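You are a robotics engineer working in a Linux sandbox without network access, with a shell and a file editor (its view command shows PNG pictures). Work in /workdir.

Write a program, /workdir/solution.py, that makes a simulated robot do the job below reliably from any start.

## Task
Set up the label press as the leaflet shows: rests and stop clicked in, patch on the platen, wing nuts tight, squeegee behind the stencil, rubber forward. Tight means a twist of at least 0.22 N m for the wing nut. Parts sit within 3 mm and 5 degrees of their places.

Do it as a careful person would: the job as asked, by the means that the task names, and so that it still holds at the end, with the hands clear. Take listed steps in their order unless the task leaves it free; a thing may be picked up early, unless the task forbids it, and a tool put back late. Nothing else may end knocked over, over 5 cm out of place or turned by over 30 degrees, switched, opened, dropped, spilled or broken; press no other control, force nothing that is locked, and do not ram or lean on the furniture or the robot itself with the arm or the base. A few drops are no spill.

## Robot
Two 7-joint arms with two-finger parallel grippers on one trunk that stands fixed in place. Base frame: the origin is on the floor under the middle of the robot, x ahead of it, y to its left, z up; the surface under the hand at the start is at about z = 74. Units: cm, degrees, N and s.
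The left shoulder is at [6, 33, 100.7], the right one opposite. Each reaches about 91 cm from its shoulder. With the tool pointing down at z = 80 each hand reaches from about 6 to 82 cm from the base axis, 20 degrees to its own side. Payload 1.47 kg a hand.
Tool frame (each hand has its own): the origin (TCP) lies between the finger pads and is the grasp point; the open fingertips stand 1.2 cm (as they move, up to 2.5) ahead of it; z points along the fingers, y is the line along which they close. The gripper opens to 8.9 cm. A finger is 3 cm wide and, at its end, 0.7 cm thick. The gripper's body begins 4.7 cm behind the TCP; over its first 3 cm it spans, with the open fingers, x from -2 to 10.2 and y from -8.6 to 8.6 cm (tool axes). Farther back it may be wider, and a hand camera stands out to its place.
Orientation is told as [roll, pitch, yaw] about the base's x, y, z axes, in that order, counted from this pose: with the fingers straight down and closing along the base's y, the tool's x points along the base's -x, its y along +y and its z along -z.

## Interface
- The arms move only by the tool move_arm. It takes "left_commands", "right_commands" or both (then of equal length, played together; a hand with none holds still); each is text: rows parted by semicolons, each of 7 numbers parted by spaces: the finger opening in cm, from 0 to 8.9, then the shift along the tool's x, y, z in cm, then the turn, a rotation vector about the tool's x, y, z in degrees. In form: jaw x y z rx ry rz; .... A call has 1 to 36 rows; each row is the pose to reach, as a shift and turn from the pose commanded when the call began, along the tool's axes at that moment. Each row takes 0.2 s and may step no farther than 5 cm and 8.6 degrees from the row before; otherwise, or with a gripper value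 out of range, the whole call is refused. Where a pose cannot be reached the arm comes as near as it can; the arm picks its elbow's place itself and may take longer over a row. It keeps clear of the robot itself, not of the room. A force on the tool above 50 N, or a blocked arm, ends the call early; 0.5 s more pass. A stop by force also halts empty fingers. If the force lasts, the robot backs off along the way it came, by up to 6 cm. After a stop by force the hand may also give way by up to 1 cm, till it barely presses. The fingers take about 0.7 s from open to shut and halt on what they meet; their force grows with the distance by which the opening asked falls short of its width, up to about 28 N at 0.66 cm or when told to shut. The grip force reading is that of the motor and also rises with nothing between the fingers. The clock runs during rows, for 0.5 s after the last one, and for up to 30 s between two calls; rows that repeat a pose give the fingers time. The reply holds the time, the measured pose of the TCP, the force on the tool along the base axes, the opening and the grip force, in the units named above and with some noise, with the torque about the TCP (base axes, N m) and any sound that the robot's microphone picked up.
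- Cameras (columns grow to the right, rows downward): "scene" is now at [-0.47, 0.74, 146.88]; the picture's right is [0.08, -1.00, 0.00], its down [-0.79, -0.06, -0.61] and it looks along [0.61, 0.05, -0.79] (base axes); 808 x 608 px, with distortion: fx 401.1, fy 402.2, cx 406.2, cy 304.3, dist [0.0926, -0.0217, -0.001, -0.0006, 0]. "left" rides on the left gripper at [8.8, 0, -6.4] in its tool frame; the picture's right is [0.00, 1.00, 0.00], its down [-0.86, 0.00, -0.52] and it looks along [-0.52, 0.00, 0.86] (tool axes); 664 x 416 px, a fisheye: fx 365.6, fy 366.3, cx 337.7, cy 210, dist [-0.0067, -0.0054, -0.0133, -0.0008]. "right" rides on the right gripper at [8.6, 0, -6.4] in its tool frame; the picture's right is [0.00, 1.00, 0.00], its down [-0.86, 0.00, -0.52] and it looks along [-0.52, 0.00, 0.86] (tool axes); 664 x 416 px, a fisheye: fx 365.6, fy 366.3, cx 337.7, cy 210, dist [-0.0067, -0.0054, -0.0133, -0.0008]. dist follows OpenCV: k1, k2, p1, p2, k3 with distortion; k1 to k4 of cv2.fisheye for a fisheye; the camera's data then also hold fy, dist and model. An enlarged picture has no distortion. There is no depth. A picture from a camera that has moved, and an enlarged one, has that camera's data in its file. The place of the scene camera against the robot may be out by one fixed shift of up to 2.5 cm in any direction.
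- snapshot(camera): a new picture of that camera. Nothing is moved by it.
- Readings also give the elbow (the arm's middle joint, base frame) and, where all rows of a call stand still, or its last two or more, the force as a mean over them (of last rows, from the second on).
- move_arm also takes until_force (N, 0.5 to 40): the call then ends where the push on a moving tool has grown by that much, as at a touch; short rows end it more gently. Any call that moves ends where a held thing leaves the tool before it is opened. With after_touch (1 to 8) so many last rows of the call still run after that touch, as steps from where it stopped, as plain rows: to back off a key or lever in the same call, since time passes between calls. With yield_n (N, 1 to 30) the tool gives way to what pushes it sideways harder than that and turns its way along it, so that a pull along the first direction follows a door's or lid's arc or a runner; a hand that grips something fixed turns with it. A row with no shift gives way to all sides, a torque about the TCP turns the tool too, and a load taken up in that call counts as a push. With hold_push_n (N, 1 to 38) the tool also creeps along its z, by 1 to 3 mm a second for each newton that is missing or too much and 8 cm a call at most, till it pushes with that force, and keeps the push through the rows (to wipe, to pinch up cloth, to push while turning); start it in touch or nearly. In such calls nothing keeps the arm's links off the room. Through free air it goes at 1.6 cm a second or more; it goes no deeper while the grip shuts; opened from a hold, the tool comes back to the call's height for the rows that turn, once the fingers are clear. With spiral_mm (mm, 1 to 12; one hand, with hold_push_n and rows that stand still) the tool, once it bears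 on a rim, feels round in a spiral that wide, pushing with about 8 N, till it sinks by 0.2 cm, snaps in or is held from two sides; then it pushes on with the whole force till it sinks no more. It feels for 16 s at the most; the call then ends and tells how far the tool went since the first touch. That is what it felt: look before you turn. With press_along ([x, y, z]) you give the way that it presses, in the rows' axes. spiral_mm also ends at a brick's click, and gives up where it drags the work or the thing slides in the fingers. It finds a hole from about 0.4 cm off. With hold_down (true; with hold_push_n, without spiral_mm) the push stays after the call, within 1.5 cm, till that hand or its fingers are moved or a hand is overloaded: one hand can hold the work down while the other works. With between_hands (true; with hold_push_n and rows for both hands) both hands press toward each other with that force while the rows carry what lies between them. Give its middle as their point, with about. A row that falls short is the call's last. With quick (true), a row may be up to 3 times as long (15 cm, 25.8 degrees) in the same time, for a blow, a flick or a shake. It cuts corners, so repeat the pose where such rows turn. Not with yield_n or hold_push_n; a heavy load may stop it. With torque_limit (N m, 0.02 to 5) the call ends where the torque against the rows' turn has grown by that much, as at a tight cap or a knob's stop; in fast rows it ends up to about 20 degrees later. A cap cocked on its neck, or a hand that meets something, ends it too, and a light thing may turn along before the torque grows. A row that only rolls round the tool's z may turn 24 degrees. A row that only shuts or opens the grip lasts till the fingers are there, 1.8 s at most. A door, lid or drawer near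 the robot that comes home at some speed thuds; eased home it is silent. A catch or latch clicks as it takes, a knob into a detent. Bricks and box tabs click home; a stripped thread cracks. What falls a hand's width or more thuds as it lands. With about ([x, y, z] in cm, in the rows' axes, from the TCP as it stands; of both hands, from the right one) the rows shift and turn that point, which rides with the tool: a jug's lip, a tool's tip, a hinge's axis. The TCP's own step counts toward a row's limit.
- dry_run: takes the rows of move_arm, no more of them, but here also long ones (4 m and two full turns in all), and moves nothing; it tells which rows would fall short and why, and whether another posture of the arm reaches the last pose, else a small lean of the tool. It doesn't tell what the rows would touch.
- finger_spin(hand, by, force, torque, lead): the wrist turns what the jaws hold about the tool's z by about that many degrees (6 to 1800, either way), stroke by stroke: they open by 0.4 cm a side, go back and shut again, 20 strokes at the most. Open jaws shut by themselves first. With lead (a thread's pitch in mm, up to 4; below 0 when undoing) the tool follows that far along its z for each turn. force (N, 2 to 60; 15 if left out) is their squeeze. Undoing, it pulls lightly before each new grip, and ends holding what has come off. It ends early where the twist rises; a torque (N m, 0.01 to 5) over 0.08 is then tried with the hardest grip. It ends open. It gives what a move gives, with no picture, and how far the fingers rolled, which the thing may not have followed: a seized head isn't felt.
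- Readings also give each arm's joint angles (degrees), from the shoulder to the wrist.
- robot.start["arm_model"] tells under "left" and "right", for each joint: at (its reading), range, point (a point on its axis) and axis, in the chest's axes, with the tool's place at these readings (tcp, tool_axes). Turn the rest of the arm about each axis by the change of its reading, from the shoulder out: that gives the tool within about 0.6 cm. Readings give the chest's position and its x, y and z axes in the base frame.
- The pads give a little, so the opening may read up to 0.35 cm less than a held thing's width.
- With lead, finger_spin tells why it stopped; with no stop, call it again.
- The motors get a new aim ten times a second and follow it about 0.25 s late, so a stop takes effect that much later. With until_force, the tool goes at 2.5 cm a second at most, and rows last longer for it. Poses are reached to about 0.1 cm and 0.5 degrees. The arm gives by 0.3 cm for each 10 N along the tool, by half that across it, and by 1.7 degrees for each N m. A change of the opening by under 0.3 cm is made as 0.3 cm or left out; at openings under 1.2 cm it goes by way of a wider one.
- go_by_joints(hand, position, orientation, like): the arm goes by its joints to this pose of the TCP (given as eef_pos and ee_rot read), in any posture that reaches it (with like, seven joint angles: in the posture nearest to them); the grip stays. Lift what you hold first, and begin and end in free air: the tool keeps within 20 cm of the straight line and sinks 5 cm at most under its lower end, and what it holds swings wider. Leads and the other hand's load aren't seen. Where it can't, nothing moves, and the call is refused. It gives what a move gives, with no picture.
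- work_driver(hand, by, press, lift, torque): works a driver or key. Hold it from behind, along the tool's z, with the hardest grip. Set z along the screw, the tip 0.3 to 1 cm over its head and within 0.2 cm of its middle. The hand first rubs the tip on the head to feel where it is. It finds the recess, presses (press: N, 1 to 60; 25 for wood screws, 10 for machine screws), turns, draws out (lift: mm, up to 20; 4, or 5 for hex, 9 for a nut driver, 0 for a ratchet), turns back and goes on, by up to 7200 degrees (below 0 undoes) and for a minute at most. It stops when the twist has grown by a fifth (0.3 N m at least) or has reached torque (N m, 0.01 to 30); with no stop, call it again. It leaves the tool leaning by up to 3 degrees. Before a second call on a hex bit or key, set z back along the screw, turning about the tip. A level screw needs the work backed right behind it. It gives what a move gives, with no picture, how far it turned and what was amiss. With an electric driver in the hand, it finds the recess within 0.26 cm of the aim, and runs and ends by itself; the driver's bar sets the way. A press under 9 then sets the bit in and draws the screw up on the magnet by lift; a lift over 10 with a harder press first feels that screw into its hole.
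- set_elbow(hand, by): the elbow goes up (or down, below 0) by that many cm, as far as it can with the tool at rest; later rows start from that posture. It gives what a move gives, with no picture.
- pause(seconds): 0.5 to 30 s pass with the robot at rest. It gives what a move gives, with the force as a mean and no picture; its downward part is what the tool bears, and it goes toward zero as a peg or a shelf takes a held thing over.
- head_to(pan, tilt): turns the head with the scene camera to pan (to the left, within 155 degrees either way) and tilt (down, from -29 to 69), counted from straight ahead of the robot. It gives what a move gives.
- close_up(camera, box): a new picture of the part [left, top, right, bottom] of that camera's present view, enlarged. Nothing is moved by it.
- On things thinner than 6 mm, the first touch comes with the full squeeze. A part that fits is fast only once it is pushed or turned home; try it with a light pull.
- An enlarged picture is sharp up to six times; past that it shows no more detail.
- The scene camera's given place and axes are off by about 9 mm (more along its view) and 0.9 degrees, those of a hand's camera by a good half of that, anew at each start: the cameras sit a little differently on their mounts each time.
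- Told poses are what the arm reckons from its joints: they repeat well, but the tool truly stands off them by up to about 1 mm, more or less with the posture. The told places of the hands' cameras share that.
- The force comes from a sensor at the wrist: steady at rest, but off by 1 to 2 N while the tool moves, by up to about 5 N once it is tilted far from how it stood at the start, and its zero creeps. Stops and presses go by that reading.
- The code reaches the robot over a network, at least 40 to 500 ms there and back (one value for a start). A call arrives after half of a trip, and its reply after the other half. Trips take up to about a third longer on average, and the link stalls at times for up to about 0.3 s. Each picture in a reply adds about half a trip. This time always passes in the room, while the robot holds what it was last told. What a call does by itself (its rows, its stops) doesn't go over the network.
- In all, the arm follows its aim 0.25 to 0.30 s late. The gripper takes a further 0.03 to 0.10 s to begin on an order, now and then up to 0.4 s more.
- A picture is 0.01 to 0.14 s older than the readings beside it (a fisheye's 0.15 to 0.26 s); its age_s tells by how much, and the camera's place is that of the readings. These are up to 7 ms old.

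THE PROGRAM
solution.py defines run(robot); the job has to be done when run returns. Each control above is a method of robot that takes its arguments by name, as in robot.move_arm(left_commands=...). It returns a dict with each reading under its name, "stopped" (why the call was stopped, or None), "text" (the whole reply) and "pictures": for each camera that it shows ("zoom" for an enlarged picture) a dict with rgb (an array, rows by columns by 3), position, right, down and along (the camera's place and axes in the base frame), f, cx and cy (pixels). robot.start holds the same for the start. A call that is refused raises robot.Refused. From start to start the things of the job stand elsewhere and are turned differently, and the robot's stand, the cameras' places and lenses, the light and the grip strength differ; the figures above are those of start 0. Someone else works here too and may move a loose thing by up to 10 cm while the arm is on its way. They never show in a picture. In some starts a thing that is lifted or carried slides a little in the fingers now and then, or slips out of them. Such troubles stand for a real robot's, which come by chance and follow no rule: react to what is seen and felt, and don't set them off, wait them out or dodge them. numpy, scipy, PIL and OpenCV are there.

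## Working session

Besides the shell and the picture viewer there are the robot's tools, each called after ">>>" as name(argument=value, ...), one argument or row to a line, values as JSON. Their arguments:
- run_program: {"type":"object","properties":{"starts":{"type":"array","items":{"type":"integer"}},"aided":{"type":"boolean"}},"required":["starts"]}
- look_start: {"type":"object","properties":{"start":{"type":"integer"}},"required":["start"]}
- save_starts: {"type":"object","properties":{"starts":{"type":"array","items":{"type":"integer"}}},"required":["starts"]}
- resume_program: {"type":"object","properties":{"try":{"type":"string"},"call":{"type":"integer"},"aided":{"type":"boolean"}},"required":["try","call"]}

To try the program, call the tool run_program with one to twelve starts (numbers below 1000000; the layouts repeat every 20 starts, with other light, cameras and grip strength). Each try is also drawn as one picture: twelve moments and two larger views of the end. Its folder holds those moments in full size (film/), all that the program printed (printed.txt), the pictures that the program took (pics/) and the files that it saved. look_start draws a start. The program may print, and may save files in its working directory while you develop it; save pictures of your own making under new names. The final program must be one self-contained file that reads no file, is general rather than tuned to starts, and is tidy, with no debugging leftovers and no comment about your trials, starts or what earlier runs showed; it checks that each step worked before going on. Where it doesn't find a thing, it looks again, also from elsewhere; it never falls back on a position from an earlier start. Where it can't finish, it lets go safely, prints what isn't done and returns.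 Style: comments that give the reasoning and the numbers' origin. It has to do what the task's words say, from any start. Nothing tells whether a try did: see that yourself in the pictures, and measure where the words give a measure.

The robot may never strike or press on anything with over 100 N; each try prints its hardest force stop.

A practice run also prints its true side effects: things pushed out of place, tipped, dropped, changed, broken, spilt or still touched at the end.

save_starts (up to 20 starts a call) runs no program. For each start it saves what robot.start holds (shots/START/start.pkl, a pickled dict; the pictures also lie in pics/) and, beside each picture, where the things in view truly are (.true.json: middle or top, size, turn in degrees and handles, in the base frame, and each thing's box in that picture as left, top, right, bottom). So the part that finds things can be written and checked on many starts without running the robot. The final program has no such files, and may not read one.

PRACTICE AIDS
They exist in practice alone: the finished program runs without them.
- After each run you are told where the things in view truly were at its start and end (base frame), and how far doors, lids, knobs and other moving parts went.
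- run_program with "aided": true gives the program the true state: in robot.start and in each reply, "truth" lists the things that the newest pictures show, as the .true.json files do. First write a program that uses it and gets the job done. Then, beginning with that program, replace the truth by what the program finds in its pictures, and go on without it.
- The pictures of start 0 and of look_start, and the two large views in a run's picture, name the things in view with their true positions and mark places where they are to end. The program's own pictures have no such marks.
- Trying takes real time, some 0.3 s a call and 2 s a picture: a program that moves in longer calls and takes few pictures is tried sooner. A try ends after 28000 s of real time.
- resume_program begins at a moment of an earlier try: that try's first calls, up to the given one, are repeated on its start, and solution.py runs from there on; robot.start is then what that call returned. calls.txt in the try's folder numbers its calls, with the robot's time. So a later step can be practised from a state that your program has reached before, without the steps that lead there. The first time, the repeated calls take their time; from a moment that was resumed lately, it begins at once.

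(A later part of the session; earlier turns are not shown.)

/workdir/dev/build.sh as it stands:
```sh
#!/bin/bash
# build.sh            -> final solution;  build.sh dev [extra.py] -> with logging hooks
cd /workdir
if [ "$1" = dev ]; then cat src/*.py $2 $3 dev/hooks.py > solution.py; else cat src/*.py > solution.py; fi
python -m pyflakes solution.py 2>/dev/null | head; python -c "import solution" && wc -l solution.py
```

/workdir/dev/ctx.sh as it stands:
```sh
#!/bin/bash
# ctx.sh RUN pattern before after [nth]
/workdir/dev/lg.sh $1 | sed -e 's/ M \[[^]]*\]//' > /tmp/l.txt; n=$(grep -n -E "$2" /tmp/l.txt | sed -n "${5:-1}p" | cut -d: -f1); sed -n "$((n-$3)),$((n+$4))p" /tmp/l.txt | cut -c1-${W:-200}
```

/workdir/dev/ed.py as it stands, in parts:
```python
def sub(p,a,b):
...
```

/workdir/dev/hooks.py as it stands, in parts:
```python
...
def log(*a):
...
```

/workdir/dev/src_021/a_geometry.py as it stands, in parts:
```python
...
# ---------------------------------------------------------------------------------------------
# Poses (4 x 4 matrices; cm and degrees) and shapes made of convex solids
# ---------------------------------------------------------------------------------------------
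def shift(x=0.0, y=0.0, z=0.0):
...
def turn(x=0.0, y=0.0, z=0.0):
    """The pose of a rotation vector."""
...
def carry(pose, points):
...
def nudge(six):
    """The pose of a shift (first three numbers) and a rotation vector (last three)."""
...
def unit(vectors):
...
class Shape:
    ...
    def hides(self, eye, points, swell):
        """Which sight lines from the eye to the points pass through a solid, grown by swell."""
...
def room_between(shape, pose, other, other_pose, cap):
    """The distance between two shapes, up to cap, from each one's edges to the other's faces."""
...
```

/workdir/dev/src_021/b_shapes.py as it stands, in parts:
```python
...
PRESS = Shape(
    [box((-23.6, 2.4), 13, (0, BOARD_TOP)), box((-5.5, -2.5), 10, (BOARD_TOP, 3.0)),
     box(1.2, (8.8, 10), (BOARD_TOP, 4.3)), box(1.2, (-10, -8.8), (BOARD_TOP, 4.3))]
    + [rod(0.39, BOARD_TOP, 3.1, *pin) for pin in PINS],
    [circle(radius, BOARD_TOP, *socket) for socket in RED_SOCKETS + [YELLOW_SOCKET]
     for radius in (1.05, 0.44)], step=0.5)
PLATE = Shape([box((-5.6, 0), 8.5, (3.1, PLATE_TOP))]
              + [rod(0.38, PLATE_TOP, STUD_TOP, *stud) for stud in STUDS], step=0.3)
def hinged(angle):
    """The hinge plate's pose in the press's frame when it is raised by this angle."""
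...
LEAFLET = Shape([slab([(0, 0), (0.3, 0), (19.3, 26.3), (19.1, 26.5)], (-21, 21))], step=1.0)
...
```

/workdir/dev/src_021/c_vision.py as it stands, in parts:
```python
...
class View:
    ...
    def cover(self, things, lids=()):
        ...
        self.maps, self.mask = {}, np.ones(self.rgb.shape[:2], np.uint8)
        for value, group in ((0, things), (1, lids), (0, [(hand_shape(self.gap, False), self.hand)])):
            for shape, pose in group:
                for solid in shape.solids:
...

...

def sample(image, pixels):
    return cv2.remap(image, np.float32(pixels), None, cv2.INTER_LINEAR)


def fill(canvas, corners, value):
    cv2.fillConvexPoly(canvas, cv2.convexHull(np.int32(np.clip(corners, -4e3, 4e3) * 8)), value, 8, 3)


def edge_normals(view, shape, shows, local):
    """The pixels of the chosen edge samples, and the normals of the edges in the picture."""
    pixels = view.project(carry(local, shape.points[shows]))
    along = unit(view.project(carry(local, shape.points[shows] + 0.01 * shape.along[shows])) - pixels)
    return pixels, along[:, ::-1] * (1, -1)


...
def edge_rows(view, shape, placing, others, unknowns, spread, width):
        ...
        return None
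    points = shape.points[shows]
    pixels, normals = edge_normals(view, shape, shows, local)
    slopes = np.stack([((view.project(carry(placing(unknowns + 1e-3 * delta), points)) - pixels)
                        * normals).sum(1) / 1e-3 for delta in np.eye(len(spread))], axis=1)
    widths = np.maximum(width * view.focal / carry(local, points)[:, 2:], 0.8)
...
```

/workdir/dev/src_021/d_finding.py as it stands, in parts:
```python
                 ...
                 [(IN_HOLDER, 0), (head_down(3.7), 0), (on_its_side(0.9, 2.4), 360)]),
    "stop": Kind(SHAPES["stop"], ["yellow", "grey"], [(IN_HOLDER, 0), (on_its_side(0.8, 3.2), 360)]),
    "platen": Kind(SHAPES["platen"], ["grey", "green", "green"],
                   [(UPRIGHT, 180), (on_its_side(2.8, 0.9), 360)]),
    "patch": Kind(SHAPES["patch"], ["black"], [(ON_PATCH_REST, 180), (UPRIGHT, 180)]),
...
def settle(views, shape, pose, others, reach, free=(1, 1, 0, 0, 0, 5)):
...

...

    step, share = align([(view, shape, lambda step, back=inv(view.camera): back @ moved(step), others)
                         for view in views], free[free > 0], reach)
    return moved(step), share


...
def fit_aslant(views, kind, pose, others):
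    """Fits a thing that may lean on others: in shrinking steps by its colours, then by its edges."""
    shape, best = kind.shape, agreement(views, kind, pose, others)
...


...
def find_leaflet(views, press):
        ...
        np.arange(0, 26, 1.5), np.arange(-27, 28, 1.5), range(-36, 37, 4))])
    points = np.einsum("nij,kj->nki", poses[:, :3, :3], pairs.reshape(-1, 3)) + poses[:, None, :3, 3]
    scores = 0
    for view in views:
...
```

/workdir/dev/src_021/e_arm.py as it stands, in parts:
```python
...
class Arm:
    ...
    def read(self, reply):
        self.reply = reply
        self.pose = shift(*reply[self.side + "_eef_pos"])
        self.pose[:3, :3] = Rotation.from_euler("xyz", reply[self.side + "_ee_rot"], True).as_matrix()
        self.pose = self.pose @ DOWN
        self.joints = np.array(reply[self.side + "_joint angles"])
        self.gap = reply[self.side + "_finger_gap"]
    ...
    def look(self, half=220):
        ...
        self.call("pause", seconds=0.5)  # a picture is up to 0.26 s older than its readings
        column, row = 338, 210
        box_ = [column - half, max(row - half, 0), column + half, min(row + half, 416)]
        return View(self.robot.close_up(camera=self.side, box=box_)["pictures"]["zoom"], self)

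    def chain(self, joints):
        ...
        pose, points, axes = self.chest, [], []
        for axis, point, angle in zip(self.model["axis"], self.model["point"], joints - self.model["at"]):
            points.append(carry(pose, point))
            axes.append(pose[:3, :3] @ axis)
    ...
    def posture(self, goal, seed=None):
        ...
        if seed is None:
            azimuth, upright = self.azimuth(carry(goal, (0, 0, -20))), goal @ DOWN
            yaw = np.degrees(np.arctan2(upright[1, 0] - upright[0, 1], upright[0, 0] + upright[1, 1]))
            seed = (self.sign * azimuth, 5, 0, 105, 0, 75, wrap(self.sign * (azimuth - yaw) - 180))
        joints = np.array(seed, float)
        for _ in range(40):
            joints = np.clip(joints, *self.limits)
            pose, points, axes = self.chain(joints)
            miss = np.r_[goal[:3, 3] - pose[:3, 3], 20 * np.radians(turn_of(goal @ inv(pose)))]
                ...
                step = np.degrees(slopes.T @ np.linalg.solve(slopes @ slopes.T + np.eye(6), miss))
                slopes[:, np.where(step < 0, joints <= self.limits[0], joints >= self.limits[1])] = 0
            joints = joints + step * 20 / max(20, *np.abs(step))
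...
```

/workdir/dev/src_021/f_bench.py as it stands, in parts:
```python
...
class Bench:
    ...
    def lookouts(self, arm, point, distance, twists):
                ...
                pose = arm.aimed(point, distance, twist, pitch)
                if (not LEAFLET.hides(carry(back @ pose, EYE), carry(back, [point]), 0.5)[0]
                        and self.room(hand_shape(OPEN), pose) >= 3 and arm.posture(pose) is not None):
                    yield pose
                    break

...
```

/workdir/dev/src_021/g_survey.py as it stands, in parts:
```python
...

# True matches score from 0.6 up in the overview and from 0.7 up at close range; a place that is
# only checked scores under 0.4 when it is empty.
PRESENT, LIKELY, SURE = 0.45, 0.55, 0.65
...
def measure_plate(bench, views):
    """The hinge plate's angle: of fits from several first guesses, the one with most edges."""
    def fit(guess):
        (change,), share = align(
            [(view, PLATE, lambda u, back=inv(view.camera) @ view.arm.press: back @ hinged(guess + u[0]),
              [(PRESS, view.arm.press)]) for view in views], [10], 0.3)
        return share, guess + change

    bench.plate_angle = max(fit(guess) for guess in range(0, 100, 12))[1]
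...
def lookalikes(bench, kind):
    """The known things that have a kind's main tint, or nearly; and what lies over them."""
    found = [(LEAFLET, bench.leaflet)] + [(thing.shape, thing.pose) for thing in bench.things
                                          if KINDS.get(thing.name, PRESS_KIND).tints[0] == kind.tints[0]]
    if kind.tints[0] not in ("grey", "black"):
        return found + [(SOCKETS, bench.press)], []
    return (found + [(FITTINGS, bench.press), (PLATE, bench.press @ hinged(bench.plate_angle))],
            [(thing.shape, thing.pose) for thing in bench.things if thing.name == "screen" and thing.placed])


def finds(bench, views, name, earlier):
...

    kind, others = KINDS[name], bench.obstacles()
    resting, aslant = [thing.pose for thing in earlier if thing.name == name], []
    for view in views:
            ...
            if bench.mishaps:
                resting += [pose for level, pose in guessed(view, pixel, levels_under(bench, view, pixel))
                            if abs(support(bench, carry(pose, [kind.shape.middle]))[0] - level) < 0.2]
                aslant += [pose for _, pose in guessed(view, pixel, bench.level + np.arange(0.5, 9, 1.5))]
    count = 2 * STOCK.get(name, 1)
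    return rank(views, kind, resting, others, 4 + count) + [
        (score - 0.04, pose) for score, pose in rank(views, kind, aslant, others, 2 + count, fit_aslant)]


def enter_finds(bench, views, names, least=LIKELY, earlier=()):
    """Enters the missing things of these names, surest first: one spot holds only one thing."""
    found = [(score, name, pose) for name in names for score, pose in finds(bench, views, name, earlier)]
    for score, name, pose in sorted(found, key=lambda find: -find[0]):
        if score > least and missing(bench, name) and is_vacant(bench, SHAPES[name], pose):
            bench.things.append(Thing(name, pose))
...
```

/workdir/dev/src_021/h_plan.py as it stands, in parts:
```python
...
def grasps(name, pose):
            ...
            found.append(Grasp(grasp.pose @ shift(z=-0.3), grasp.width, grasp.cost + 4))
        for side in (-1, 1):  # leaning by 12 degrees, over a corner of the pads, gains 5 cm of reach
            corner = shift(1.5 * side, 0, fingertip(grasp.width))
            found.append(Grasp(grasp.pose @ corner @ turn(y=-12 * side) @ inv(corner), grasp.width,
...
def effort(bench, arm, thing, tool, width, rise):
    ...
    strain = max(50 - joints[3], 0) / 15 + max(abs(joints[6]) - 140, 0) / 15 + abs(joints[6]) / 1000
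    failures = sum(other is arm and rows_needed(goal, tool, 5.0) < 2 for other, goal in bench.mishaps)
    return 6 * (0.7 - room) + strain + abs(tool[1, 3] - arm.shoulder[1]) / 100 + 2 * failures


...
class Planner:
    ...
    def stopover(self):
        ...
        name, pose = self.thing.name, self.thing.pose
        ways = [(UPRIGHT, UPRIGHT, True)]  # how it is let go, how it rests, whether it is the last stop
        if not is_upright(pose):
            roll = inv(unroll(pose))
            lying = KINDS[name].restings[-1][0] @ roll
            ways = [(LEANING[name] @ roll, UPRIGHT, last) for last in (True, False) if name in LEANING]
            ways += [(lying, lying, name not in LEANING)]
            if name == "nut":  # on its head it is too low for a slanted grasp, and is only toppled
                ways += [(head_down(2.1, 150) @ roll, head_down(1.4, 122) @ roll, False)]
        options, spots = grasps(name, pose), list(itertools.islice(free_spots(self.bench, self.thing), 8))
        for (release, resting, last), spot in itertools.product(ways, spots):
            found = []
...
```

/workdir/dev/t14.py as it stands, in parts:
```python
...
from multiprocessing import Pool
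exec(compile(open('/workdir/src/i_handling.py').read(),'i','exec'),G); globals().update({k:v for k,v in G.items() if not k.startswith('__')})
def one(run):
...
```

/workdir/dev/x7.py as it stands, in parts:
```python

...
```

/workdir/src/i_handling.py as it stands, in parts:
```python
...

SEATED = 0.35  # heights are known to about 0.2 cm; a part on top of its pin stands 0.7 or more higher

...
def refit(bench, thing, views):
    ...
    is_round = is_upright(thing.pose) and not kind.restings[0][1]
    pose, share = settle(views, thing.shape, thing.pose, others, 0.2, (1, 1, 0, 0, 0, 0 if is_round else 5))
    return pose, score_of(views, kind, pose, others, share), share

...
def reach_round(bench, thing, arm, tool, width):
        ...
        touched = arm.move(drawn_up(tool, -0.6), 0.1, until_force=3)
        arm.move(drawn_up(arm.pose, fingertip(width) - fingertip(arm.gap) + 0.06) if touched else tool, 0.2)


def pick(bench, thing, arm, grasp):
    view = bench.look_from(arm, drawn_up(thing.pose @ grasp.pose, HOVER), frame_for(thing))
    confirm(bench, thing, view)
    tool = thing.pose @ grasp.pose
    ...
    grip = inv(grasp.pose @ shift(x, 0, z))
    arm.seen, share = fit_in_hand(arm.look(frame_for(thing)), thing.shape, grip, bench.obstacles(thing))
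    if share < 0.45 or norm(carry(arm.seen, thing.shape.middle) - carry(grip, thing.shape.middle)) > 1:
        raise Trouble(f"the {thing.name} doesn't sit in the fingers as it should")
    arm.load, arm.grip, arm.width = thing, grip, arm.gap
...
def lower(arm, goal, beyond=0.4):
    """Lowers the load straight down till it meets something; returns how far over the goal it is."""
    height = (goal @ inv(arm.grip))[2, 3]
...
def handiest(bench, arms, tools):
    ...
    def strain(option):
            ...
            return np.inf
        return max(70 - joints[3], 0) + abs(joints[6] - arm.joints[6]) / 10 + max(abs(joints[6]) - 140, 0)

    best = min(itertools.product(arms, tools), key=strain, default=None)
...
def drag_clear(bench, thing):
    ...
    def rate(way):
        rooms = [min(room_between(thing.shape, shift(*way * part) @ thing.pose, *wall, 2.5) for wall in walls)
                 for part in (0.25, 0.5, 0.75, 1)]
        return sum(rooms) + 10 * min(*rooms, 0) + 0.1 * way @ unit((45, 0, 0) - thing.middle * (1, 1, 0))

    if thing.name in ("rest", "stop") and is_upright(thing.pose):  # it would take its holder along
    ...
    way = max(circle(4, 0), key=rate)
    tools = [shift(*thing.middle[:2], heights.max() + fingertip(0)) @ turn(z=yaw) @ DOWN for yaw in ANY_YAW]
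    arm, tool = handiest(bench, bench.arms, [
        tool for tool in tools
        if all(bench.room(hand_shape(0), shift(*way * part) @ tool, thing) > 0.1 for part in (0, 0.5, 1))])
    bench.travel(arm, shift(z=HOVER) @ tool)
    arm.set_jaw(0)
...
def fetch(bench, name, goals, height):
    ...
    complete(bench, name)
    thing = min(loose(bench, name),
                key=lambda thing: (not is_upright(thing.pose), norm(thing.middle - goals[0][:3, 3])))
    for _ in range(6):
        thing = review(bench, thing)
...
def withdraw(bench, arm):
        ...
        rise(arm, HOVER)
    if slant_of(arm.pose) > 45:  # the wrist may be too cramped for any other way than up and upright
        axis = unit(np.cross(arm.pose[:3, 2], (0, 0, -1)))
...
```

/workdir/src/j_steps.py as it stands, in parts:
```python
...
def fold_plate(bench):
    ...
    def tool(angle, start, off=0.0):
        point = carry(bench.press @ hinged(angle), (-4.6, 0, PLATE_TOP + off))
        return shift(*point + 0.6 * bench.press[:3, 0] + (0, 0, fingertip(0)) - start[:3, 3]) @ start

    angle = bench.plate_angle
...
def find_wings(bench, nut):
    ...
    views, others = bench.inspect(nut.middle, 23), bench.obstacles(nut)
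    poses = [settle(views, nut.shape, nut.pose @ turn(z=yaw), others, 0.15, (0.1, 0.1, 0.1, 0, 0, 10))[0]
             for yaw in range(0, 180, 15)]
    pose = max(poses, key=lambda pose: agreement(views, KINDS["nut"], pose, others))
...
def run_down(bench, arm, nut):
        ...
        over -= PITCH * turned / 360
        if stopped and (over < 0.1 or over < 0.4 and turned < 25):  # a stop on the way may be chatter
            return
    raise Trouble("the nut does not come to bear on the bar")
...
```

```bash
cd /workdir; python - <<'E'
import sys; sys.path.insert(0,'dev')
from ed import sub
A='src/a_geometry.py'
s=open(A).read()
open(A,'w').write('''"""Sets up the label press as its leaflet shows.

The leaflet's order: fold the hinge plate down, click in the two red rests and the yellow stop,
put the platen on its pins and the patch between its green ribs, stack spacers, screen and clamp
bar on the two studs, tighten the wing nuts, and lay the squeegee behind the stencil with its
rubber to the front.

Every thing is modelled as a few convex solids. The hand cameras find it by its colours and fit
its edges; the press itself serves to calibrate them. The same solids tell which arm and grasp
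have room, and which way is clear. One hand works at a time, and the other waits at its side.
Each step checks its result by opening, height, force, sound or picture. After a mishap the hand
is freed, the part is sought afresh, and the step is done again.

Lengths are in cm, angles in degrees, forces in N, and poses are 4 x 4 matrices in the base frame.
"""
'''+s)
sub(A,'# Poses (4 x 4 matrices; cm and degrees) and shapes made of convex solids','# Poses, and shapes made of convex solids')

C='src/c_vision.py'
sub(C,'''        for value, group in ((0, things), (1, lids), (0, [(hand_shape(self.gap, False), self.hand)])):
''','''        hand = [(hand_shape(self.gap, False), self.hand)]
        for value, group in ((0, things), (1, lids), (0, hand)):
''')
sub(C,'''    cv2.fillConvexPoly(canvas, cv2.convexHull(np.int32(np.clip(corners, -4e3, 4e3) * 8)), value, 8, 3)
''','''    """Paints the hull of these corners, to an eighth of a pixel."""
    hull = cv2.convexHull(np.int32(np.clip(corners, -4e3, 4e3) * 8))
    cv2.fillConvexPoly(canvas, hull, value, shift=3)
''')
sub(C,'''    pixels = view.project(carry(local, shape.points[shows]))
    along = unit(view.project(carry(local, shape.points[shows] + 0.01 * shape.along[shows])) - pixels)
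''','''    points = shape.points[shows]
    pixels = view.project(carry(local, points))
    along = unit(view.project(carry(local, points + 0.01 * shape.along[shows])) - pixels)
''')
sub(C,'''def sample(image, pixels):
''','''def sample(image, pixels):
    """The image's values between its pixels; 0 outside it."""
''')

D='src/d_finding.py'
sub(D,'''    "stop": Kind(SHAPES["stop"], ["yellow", "grey"], [(IN_HOLDER, 0), (on_its_side(0.8, 3.2), 360)]),
''','''    "stop": Kind(SHAPES["stop"], ["yellow", "grey"],
                 [(IN_HOLDER, 0), (on_its_side(0.8, 3.2), 360)]),
''')
sub(D,'''    step, share = align([(view, shape, lambda step, back=inv(view.camera): back @ moved(step), others)
                         for view in views], free[free > 0], reach)
''','''    sights = [(view, shape, lambda step, back=inv(view.camera): back @ moved(step), others)
              for view in views]
    step, share = align(sights, free[free > 0], reach)
''')
sub(D,'"""Fits a thing that may lean on others: in shrinking steps by its colours, then by its edges."""','"""Fits a thing that may lean on others: in shrinking steps by its colours, then by edges."""')
sub(D,'''    points = np.einsum("nij,kj->nki", poses[:, :3, :3], pairs.reshape(-1, 3)) + poses[:, None, :3, 3]
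''','''    points = np.array([carry(pose, pairs.reshape(-1, 3)) for pose in poses])
''')

F='src/e_arm.py'
sub(F,'''        self.pose = shift(*reply[self.side + "_eef_pos"])
        self.pose[:3, :3] = Rotation.from_euler("xyz", reply[self.side + "_ee_rot"], True).as_matrix()
        self.pose = self.pose @ DOWN
''','''        spin = Rotation.from_euler("xyz", reply[self.side + "_ee_rot"], degrees=True)
        self.pose = nudge([*reply[self.side + "_eef_pos"], *spin.as_rotvec(degrees=True)]) @ DOWN
''')
sub(F,'''        for axis, point, angle in zip(self.model["axis"], self.model["point"], joints - self.model["at"]):
''','''        angles = joints - self.model["at"]
        for axis, point, angle in zip(self.model["axis"], self.model["point"], angles):
''')
sub(F,'''            azimuth, upright = self.azimuth(carry(goal, (0, 0, -20))), goal @ DOWN
            yaw = np.degrees(np.arctan2(upright[1, 0] - upright[0, 1], upright[0, 0] + upright[1, 1]))
''','''            azimuth, axes = self.azimuth(carry(goal, (0, 0, -20))), goal @ DOWN
            yaw = np.degrees(np.arctan2(axes[1, 0] - axes[0, 1], axes[0, 0] + axes[1, 1]))
''')
sub(F,'''        joints = np.array(seed, float)
        for _ in range(40):
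            joints = np.clip(joints, *self.limits)
''','''        joints, (least, most) = np.array(seed, float), self.limits
        for _ in range(40):
            joints = np.clip(joints, least, most)
''')
sub(F,'slopes[:, np.where(step < 0, joints <= self.limits[0], joints >= self.limits[1])] = 0','slopes[:, np.where(step < 0, joints <= least, joints >= most)] = 0')
sub(F,'''        box_ = [column - half, max(row - half, 0), column + half, min(row + half, 416)]
        return View(self.robot.close_up(camera=self.side, box=box_)["pictures"]["zoom"], self)''','''        frame = [column - half, max(row - half, 0), column + half, min(row + half, 416)]
        return View(self.robot.close_up(camera=self.side, box=frame)["pictures"]["zoom"], self)''')
sub(F,"        column, row = 338, 210\n","        column, row = 338, 210  # the middle of the camera's 664 x 416 pixels\n")

sub('src/f_bench.py','''                if (not LEAFLET.hides(carry(back @ pose, EYE), carry(back, [point]), 0.5)[0]
                        and self.room(hand_shape(OPEN), pose) >= 3 and arm.posture(pose) is not None):
''','''                if (not LEAFLET.hides(carry(back @ pose, EYE), carry(back, [point]), 0.5)[0]
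                        and self.room(hand_shape(OPEN), pose) >= 3
                        and arm.posture(pose) is not None):
''')

G='src/g_survey.py'
sub(G,'''    def fit(guess):
        (change,), share = align(
            [(view, PLATE, lambda u, back=inv(view.camera) @ view.arm.press: back @ hinged(guess + u[0]),
              [(PRESS, view.arm.press)]) for view in views], [10], 0.3)
        return share, guess + change
''','''    def sight(view, guess):
        press = inv(view.camera) @ view.arm.press
        return view, PLATE, lambda step: press @ hinged(guess + step[0]), [(PRESS, view.arm.press)]

    def fit(guess):
        (change,), share = align([sight(view, guess) for view in views], [10], 0.3)
        return share, guess + change
''')
sub(G,'''    found = [(LEAFLET, bench.leaflet)] + [(thing.shape, thing.pose) for thing in bench.things
                                          if KINDS.get(thing.name, PRESS_KIND).tints[0] == kind.tints[0]]
    if kind.tints[0] not in ("grey", "black"):
        return found + [(SOCKETS, bench.press)], []
    return (found + [(FITTINGS, bench.press), (PLATE, bench.press @ hinged(bench.plate_angle))],
            [(thing.shape, thing.pose) for thing in bench.things if thing.name == "screen" and thing.placed])
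''','''    tint, found = kind.tints[0], [(LEAFLET, bench.leaflet)]
    found += [(thing.shape, thing.pose) for thing in bench.things
              if thing.name in KINDS and KINDS[thing.name].tints[0] == tint]
    if tint not in ("grey", "black"):
        return found + [(SOCKETS, bench.press)], []
    found += [(FITTINGS, bench.press), (PLATE, bench.press @ hinged(bench.plate_angle))]
    return found, [(thing.shape, thing.pose) for thing in bench.things
                   if thing.name == "screen" and thing.placed]
''')
sub(G,'''    kind, others = KINDS[name], bench.obstacles()
    resting, aslant =''','''    def is_borne(level, pose):
        return abs(support(bench, carry(pose, [kind.shape.middle]))[0] - level) < 0.2

    kind, others, heights = KINDS[name], bench.obstacles(), bench.level + np.arange(0.5, 9, 1.5)
    resting, aslant =''')
sub(G,'''                resting += [pose for level, pose in guessed(view, pixel, levels_under(bench, view, pixel))
                            if abs(support(bench, carry(pose, [kind.shape.middle]))[0] - level) < 0.2]
                aslant += [pose for _, pose in guessed(view, pixel, bench.level + np.arange(0.5, 9, 1.5))]
''','''                raised = guessed(view, pixel, levels_under(bench, view, pixel))
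                resting += [pose for level, pose in raised if is_borne(level, pose)]
                aslant += [pose for _, pose in guessed(view, pixel, heights)]
''')
sub(G,'''    return rank(views, kind, resting, others, 4 + count) + [
        (score - 0.04, pose) for score, pose in rank(views, kind, aslant, others, 2 + count, fit_aslant)]
''','''    level_fits = rank(views, kind, resting, others, 4 + count)
    free_fits = rank(views, kind, aslant, others, 2 + count, fit_aslant)
    return level_fits + [(score - 0.04, pose) for score, pose in free_fits]
''')
sub(G,'''    found = [(score, name, pose) for name in names for score, pose in finds(bench, views, name, earlier)]
''','''    found = [(score, name, pose)
             for name in names for score, pose in finds(bench, views, name, earlier)]
''')
sub(G,'''# True matches score from 0.6 up in the overview and from 0.7 up at close range; a place that is
# only checked scores under 0.4 when it is empty.''','''# Scores, of at most 1. A thing's fine edges blur with distance, so a find from the overview needs
# less than one at close range; a thing that is only checked at its known place needs least.''')

H='src/h_plan.py'
sub(H,'''        for side in (-1, 1):  # leaning by 12 degrees, over a corner of the pads, gains 5 cm of reach
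''','''        for side in (-1, 1):  # leaning by 12 degrees over the pads' corner gains 5 cm of reach
''')
sub(H,'''    failures = sum(other is arm and rows_needed(goal, tool, 5.0) < 2 for other, goal in bench.mishaps)
''','''    failures = sum(other is arm and rows_needed(goal, tool, 5.0) < 2
                   for other, goal in bench.mishaps)
''')
sub(H,'''        ways = [(UPRIGHT, UPRIGHT, True)]  # how it is let go, how it rests, whether it is the last stop
''','''        ways = [(UPRIGHT, UPRIGHT, True)]  # how it is let go, how it rests, and if for the last time
''')
sub(H,'''        ways = [(UPRIGHT, UPRIGHT, True)]  # how it is let go, how it rests, and if for the last time
''','''        # A way: how the thing is let go, how it then rests, and whether that is its last stop.
        ways = [(UPRIGHT, UPRIGHT, True)]
''')
sub(H,'''            ways = [(LEANING[name] @ roll, UPRIGHT, last) for last in (True, False) if name in LEANING]
''','''            ways = [(LEANING[name] @ roll, UPRIGHT, last)
                    for last in (True, False) if name in LEANING]
''')
sub(H,'''        options, spots = grasps(name, pose), list(itertools.islice(free_spots(self.bench, self.thing), 8))
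''','''        options, spots = grasps(name, pose), itertools.islice(free_spots(self.bench, self.thing), 8)
''')

I='src/i_handling.py'
sub(I,'SEATED = 0.35  # heights are known to about 0.2 cm; a part on top of its pin stands 0.7 or more higher','SEATED = 0.35  # heights are known to about 0.2 cm; a part on top of its pin stands 0.7 higher')
sub(I,'''    pose, share = settle(views, thing.shape, thing.pose, others, 0.2, (1, 1, 0, 0, 0, 0 if is_round else 5))
''','''    free = 1, 1, 0, 0, 0, 0 if is_round else 5
    pose, share = settle(views, thing.shape, thing.pose, others, 0.2, free)
''')
sub(I,'''        arm.move(drawn_up(arm.pose, fingertip(width) - fingertip(arm.gap) + 0.06) if touched else tool, 0.2)
''','''        swing = fingertip(width) - fingertip(arm.gap)
        arm.move(drawn_up(arm.pose, swing + 0.06) if touched else tool, 0.2)
''')
sub(I,'''def pick(bench, thing, arm, grasp):
''','''def pick(bench, thing, arm, grasp):
    """Takes a last look, grips the thing, sees how it sits in the fingers, and lifts it."""
''')
sub(I,'''    arm.seen, share = fit_in_hand(arm.look(frame_for(thing)), thing.shape, grip, bench.obstacles(thing))
    if share < 0.45 or norm(carry(arm.seen, thing.shape.middle) - carry(grip, thing.shape.middle)) > 1:
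''','''    view, middle = arm.look(frame_for(thing)), thing.shape.middle
    arm.seen, share = fit_in_hand(view, thing.shape, grip, bench.obstacles(thing))
    if share < 0.45 or norm(carry(arm.seen, middle) - carry(grip, middle)) > 1:
''')
sub(I,'"""Lowers the load straight down till it meets something; returns how far over the goal it is."""','"""Lowers the load straight down till it meets something; returns its height over the goal."""')
sub(I,'''        return max(70 - joints[3], 0) + abs(joints[6] - arm.joints[6]) / 10 + max(abs(joints[6]) - 140, 0)
''','''        elbow, wrist = joints[[3, 6]]
        return max(70 - elbow, 0) + abs(wrist - arm.joints[6]) / 10 + max(abs(wrist) - 140, 0)
''')
sub(I,'''        rooms = [min(room_between(thing.shape, shift(*way * part) @ thing.pose, *wall, 2.5) for wall in walls)
                 for part in (0.25, 0.5, 0.75, 1)]
        return sum(rooms) + 10 * min(*rooms, 0) + 0.1 * way @ unit((45, 0, 0) - thing.middle * (1, 1, 0))
''','''        poses = [shift(*way * part) @ thing.pose for part in (0.25, 0.5, 0.75, 1)]
        rooms = [min(room_between(thing.shape, pose, *wall, 2.5) for wall in walls) for pose in poses]
        inward = unit((45, 0, 0) - thing.middle * (1, 1, 0))
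        return sum(rooms) + 10 * min(*rooms, 0) + 0.1 * way @ inward

    def has_room(tool):
        return all(bench.room(hand_shape(0), shift(*way * part) @ tool, thing) > 0.1
                   for part in (0, 0.5, 1))
''')
sub(I,'''        rooms = [min(room_between(thing.shape, pose, *wall, 2.5) for wall in walls) for pose in poses]
''','''        rooms = [min(room_between(thing.shape, pose, *wall, 2.5) for wall in walls)
                 for pose in poses]
''')
sub(I,'''    tools = [shift(*thing.middle[:2], heights.max() + fingertip(0)) @ turn(z=yaw) @ DOWN for yaw in ANY_YAW]
    arm, tool = handiest(bench, bench.arms, [
        tool for tool in tools
        if all(bench.room(hand_shape(0), shift(*way * part) @ tool, thing) > 0.1 for part in (0, 0.5, 1))])
''','''    top = shift(*thing.middle[:2], heights.max() + fingertip(0))
    tools = [top @ turn(z=yaw) @ DOWN for yaw in ANY_YAW]
    arm, tool = handiest(bench, bench.arms, filter(has_room, tools))
''')
sub(I,'''    thing = min(loose(bench, name),
                key=lambda thing: (not is_upright(thing.pose), norm(thing.middle - goals[0][:3, 3])))
''','''    place = goals[0][:3, 3]
    thing = min(loose(bench, name),
                key=lambda thing: (not is_upright(thing.pose), norm(thing.middle - place)))
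''')
sub(I,'# the wrist may be too cramped for any other way than up and upright','# the wrist may be too cramped for any way but up and upright')

J='src/j_steps.py'
sub(J,'''        return shift(*point + 0.6 * bench.press[:3, 0] + (0, 0, fingertip(0)) - start[:3, 3]) @ start
''','''        point += 0.6 * bench.press[:3, 0] + (0, 0, fingertip(0))
        return shift(*point - start[:3, 3]) @ start
''')
sub(J,'''    poses = [settle(views, nut.shape, nut.pose @ turn(z=yaw), others, 0.15, (0.1, 0.1, 0.1, 0, 0, 10))[0]
''','''    free = 0.1, 0.1, 0.1, 0, 0, 10
    poses = [settle(views, nut.shape, nut.pose @ turn(z=yaw), others, 0.15, free)[0]
''')
sub(J,'''        if stopped and (over < 0.1 or over < 0.4 and turned < 25):  # a stop on the way may be chatter
''','''        if stopped and (over < 0.1 or over < 0.4 and turned < 25):  # else it may be chatter
''')
E
awk 'length($0)>100{print FILENAME":"FNR": "$0}' src/*.py; dev/build.sh; cat dev/t8.py
```

```text
1979 solution.py
from prep import *
class FakeRobot:
    start=pickle.load(open('/workdir/shots/0/start.pkl','rb'))
def goals_of(b):
    P=b.press; any_=lambda x,y,z:[P@shift(x,y,z)@turn(z=a) for a in ANY_YAW]; two=lambda x,z:[P@shift(x,0,z)@turn(z=a) for a in (0,180)]
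    return ([('stop',any_(*YELLOW_SOCKET,1.),2.8)]+[('rest',any_(*s,1.),2.8) for s in RED_SOCKETS]+[('platen',two(-15.1,1.8),3.3),('patch',two(-15.1,3.8),3)]
      +[('spacer',any_(*s,3.5),7) for s in STUDS]+[('screen',[P@shift(-11.95,0,4.3)],6.2),('bar',two(-4,6.1),4.4)]+[('nut',any_(*s,7.1),3.4) for s in STUDS]+[('squeegee',[P@shift(-9.2,0,4.45)],4.7)])
def world(s):
    T=truth(s); b=Bench(FakeRobot); piv=[e for e in T if 'pivot' in e][0]['pivot']; b.press=shift(*piv[:2],74); b.plate_angle=0
    l=[e for e in T if 'leaf' in e['name']]
    b.leaflet=shift(*l[0]['centre'][:2],74)@turn(z=l[0]['yaw']+90)@shift(x=-9.65) if l else b.press@{0:shift(10.3,-11.2)@turn(z=-6),1:shift(11.3,-10.4)@turn(z=-10),9:shift(13.3,7.8),17:shift(7.6,-9.8)@turn(z=-9)}.get(s,shift(13,0))
    for e in T:
        if e['name'] in KIND:
            p=true_pose(e)
            if e['name']=='wing nut' and e['tilt']>45 and p[2,0]>0: p=p@turn(z=180)
            if not any(t.name==KIND[e['name']] and norm(t.pose[:3,3]-p[:3,3])<1 for t in b.things): b.things.append(Thing(KIND[e['name']],p))
    return b
def desc(p,th):
    a=p.arm; A=th.pose@p.grasp.pose; B=p.goal@p.grasp.pose
    return f"{a.side[0]}{p.cost:.1f}"+(f"/{np.degrees(np.arccos(-A[2,2])):.0f}/{np.degrees(np.arccos(-B[2,2])):.0f}" if min(A[2,2],B[2,2])>-.99 or max(A[2,2],B[2,2])>-.99 else '')
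if __name__=='__main__':
  for s in map(int,sys.argv[1:]):
    b=world(s); t=time.time(); out=[]
    for n,G,rise in goals_of(b):
        th=[x for x in b.things if x.name==n and not x.placed][0]; txt=n[:3]+':'
        for _ in range(3):
            pl=Planner(b,th,G,rise); p=pl.direct(th.pose)
            if p: txt+=desc(p,th); th.pose=p.goal; th.placed=True; break
            try: p,r=pl.stopover()
            except TypeError: txt+='FAIL'; th.pose=G[0]; th.placed=True; break
            txt+=desc(p,th)+f'@{r[0,3]:.0f},{r[1,3]:.0f}>'; th.pose=r
        out.append(txt)
    print(s,' '.join(out),round(time.time()-t),flush=True)
```

```bash
cd /workdir; W=190 dev/ctx.sh 020_start402 "#69[0-9] " 2 16; python dev/mkres.py 020_start402 704; dev/build.sh dev dev/x7.py dev/state.py; sed -n 695,708p runs/020_start402/calls.txt | cut -c1-120
```

```text
 #688 1220s l 20 jaw [3.360] [-24.76 31.07 26.44] [-0.5 0.1 52.7] F [-0.5 -0.2 0.1] gap 3.35
 #689 1221s l 1 jaw [3.360] [-26.66 31.98 26.] [0 -0.3 47.5] F [-0.4 -0.3 0.2] gap 3.35
 #690 1222s go_b l 1 jaw [] [-26.64 31.95 25.96] [0 -0.5 47.5] F [-0.5 -0.4 0.1] gap 3.35
 #691 1223s l 1 jaw [3.360] [-26.65 32.06 25.98] [-0.2 0.2 47.5] F [-0.4 -0.2 0.2] gap 3.35
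 #692 1227s r 15 jaw [8.900] [-10.65 -17.74 15.07] [0.3 8.0 7.9] F [0 0.6 -0.4] gap 8.84
 #693 1228s go_b r 1 jaw [] [-10.65 -17.76 15.11] [0.4 7.9 7.8] F [-0.2 0.6 0.5] gap 8.89
 #694 1230s r 1 jaw [8.900] [-10.58 -17.64 14.9] [-0.1 7.9 7.8] F [-0.2 0.3 0.2] gap 8.84
 #696 picture r
 #697 1235s r 15 jaw [8.900] [-9.31 -15.96 14.93] [-0.1 8.0 -82.2] F [-0.2 0.6 0.3] gap 8.84
 #698 1236s r 1 jaw [8.900] [-9.33 -15.97 14.91] [-0.1 8.0 -82.1] F [0 0.7 0.2] gap 8.84
 #700 picture r
 #701 1240s r 15 jaw [8.900] [-7.62 -17.27 14.87] [0.1 8.1 -172.1] F [-0.3 0.5 0.1] gap 8.84
 #702 1241s r 1 jaw [8.900] [-7.63 -17.26 14.88] [0.1 8.1 -172.0] F [-0.1 0.5 0.2] gap 8.84
 #704 picture r
 finds nut [(0.72 -11.7 -25.8 1.0 side) (0.72 -11.7 -25.8 1.0 side) (0.72 -11.7 -25.8 1.0 side) (0.72 -11.7 -25.8 1.0 side)] vs truth [0.06 -0.03 -0.05] tilt 180
TROUBLE no grasp brings the nut to its place
 #705 1272s r 20 jaw [8.900] [-11.33 -23.63 14.68] [-3.0 1.6 -51.0] F [-0.1 0.5 0.1] gap 8.84
 #706 1275s r 8 jaw [8.900] [-13.22 -25.71 14.79] [0 8.1 0.2] F [-0.1 0.5 0.2] gap 8.84
 #707 1276s r 1 jaw [8.900] [-13.23 -25.71 14.79] [0 8.1 0.1] F [0.1 0.6 0.2] gap 8.84
704 [('squeegee', False), ('holder', False), ('rest', True), ('rest', True), ('stop', True), ('platen', True), ('patch rest', False), ('patch', True), ('spacer', True), ('spacer', True), ('screen', True), ('bar', True), ('nut', True), ('nut', False)]
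2085 solution.py
695 1230.6 s pause
696 1230.8 s close_up
697 1234.6 s move_arm
698 1235.5 s move_arm
699 1236.6 s pause
700 1236.7 s close_up
701 1240.5 s move_arm
702 1241.4 s move_arm
703 1242.5 s pause
704 1242.7 s close_up
705 1272.4 s move_arm
706 1274.7 s move_arm
707 1275.6 s move_arm
708 1276.7 s pause
```

>>> resume_program(
  try="020_start402",
  call=703,
  aided=true,
)

```text
start 402: the program ran to its end; ended at 1691 s after 204 calls; force stops 0; side effects: none; picture: runs/022_start402/film.png
truly, at the start (base frame, cm): white platen middle [32.8, 36.1, 75.1], turned -97.0 degrees; black patch middle [47.2, -31.2, 75.8], turned -69.0 degrees; orange spacer middle [25.3, 20.9, 74.4], turned -82.0 degrees; orange spacer middle [28.6, -22.2, 74.4], turned 22.0 degrees; violet label screen middle [49.9, 42.0, 74.9], turned 177.0 degrees; clamp bar middle [23.7, 46.4, 74.5], turned -92.0 degrees; label squeegee middle [33.2, -11.3, 74.8], turned -81.0 degrees; red screen rest middle [60.2, -9.8, 76.6], turned -97.0 degrees; red screen rest middle [59.6, -14.8, 76.6], turned -97.0 degrees; yellow side stop middle [59.0, -19.8, 77.4], turned -97.0 degrees; wing nut middle [45.3, -7.3, 75.1], turned -90.0 degrees; wing nut middle [51.0, -10.3, 74.9], turned -49.0 degrees; blue hinge plate middle [54.1, 10.0, 79.3], turned to 70.0 degrees (shut 0.0, open 70.0); patch rest middle [47.2, -31.2, 74.8], turned -69.0 degrees; press leaflet middle [76.3, 16.7, 87.3], turned -87.0 degrees; stop holder middle [59.6, -14.8, 75.0], turned -97.0 degrees
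truly, at the end (base frame, cm): white platen middle [39.5, 10.0, 76.9], turned 90.0 degrees; black patch middle [39.5, 10.0, 77.8], turned 90.0 degrees; orange spacer middle [50.6, 4.6, 77.9], turned -53.0 degrees; orange spacer middle [50.7, 15.5, 77.9], turned 55.0 degrees; violet label screen middle [42.7, 10.1, 79.2], turned -90.0 degrees; clamp bar middle [50.6, 10.0, 80.6], turned -90.0 degrees; label squeegee middle [33.2, -11.3, 74.8], turned -81.0 degrees; red screen rest middle [33.8, 17.0, 76.4], turned -90.0 degrees; red screen rest middle [33.8, 3.0, 76.4], turned -64.0 degrees; yellow side stop middle [45.0, -1.0, 77.2], turned -85.0 degrees; wing nut middle [50.6, 4.5, 82.2], turned 78.0 degrees; wing nut middle [50.6, 15.5, 82.2], turned -168.0 degrees; blue hinge plate middle [52.5, 10.0, 77.5], turned to -0.0 degrees (shut 0.0, open 70.0); press leaflet middle [76.3, 16.7, 87.3], turned -87.0 degrees; patch rest middle [47.2, -31.2, 74.8], turned -69.0 degrees; stop holder middle [59.6, -14.8, 75.0], turned -97.0 degrees
truly, parts that move: blue hinge plate turns from 0 (shut) to 70 (open) degrees: 70 at the start, -0 to 70 on the way, -0 at the end
```

```bash
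cd /workdir; cat runs/022_start402/printed.txt; dev/lg.sh 022_start402 | grep -v '^ #' | cut -c1-170 | head -50
```

```text
 finds nut [(0.74 -11.8 -25.7 1.1 side) (0.72 -11.7 -25.7 1.0 side) (0.72 -11.7 -25.7 1.0 side) (0.72 -11.7 -25.7 1.0 side)] vs truth [0.01 0.03 0.09] tilt 180
PICK nut right cost 0 width 4.16 [-11.76 -25.7 1.11]
 confirm nut [0.03 -0.03 -0. -0.01 -0. -0.29] vs truth [0.05 0.05 0.09] tilt 180 score 0.77
 inhand (0.81 -0.13 0.01 0.04)
 watch nut fits [0.78 0.77 0.47 0.43 0.4] first (0.02 -0.01 -0.04) vs truth [0.12 0.02 -0.09] tilt 151
 lower left -0.10
 finds nut [(0.74 -10.5 -20.0 0.9 side) (0.71 -10.5 -20.0 0.8 side) (0.71 -10.5 -20.0 0.8 side) (0.71 -10.5 -20.0 0.8 side)] vs truth [0.07 0. 0.04] tilt 90
PICK nut right cost 0 width 4.16 [-10.49 -20.03 0.86]
 confirm nut [0. 0. 0.06 -0.45 -0. 0.] vs truth [0.01 -0.01 0.04] tilt 90 score 0.82
 inhand (0.76 -0.15 -0.01 0.11)
 watch nut fits [0.81 0.81 0.81 0.8 0.53] first (-0.03 0.06 0.15) APPLIED [0.08 -0.06 0.21 -0.01 -8.19 -0.06] vs truth [0.23 -0.02 0.34] tilt 19
 lower left 0.32
 finds nut [(0.67 -11.0 -20.1 1.1 up) (0.64 -11.0 -20.1 1.1 up) (0.52 -10.6 -19.9 0.4 side) (0.51 -10.6 -19.9 0.4 side)] vs truth [0.11 0.05 0.09] tilt 0
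PICK nut left cost 0 width 4.16 [-10.96 -20.08 1.11]
 confirm nut [-0. -0.06 0. 0. 0. 2.14] vs truth [0.15 0.09 0.09] tilt 0 score 0.76
 inhand (0.69 -0.27 -0.02 0.2)
 watch nut fits [0.74 0.75 0.56 0.44 0.39] first (-0.03 0.01 0.14) vs truth [-0.06 0.13 0.09] tilt 1
 press [-0.01 -0.01 0. 0. 0. -0.03] abs [54.52 10.14 74.01]
 lower left 0.83
 lower left -0.08
cpu 96 MB 158
```

```bash
cd /workdir; cat > dev/x8.py <<'E'

# ===== experiment: force the patch and the squeegee to be laid twice =====
_LEFT={'patch':3,'squeegee':3}
_sip0=shows_in_place
def _sip(bench,part,views):
    r=_sip0(bench,part,views)
    if _LEFT.get(part.name,0)>0 and int(abs(bench.arms[0].mount[0,3])*1e5)%2:
        _LEFT[part.name]-=1; log('FORCED',part.name,r); return False
    return r
shows_in_place=_sip
E
dev/build.sh dev dev/x8.py
```

```text
2080 solution.py
```

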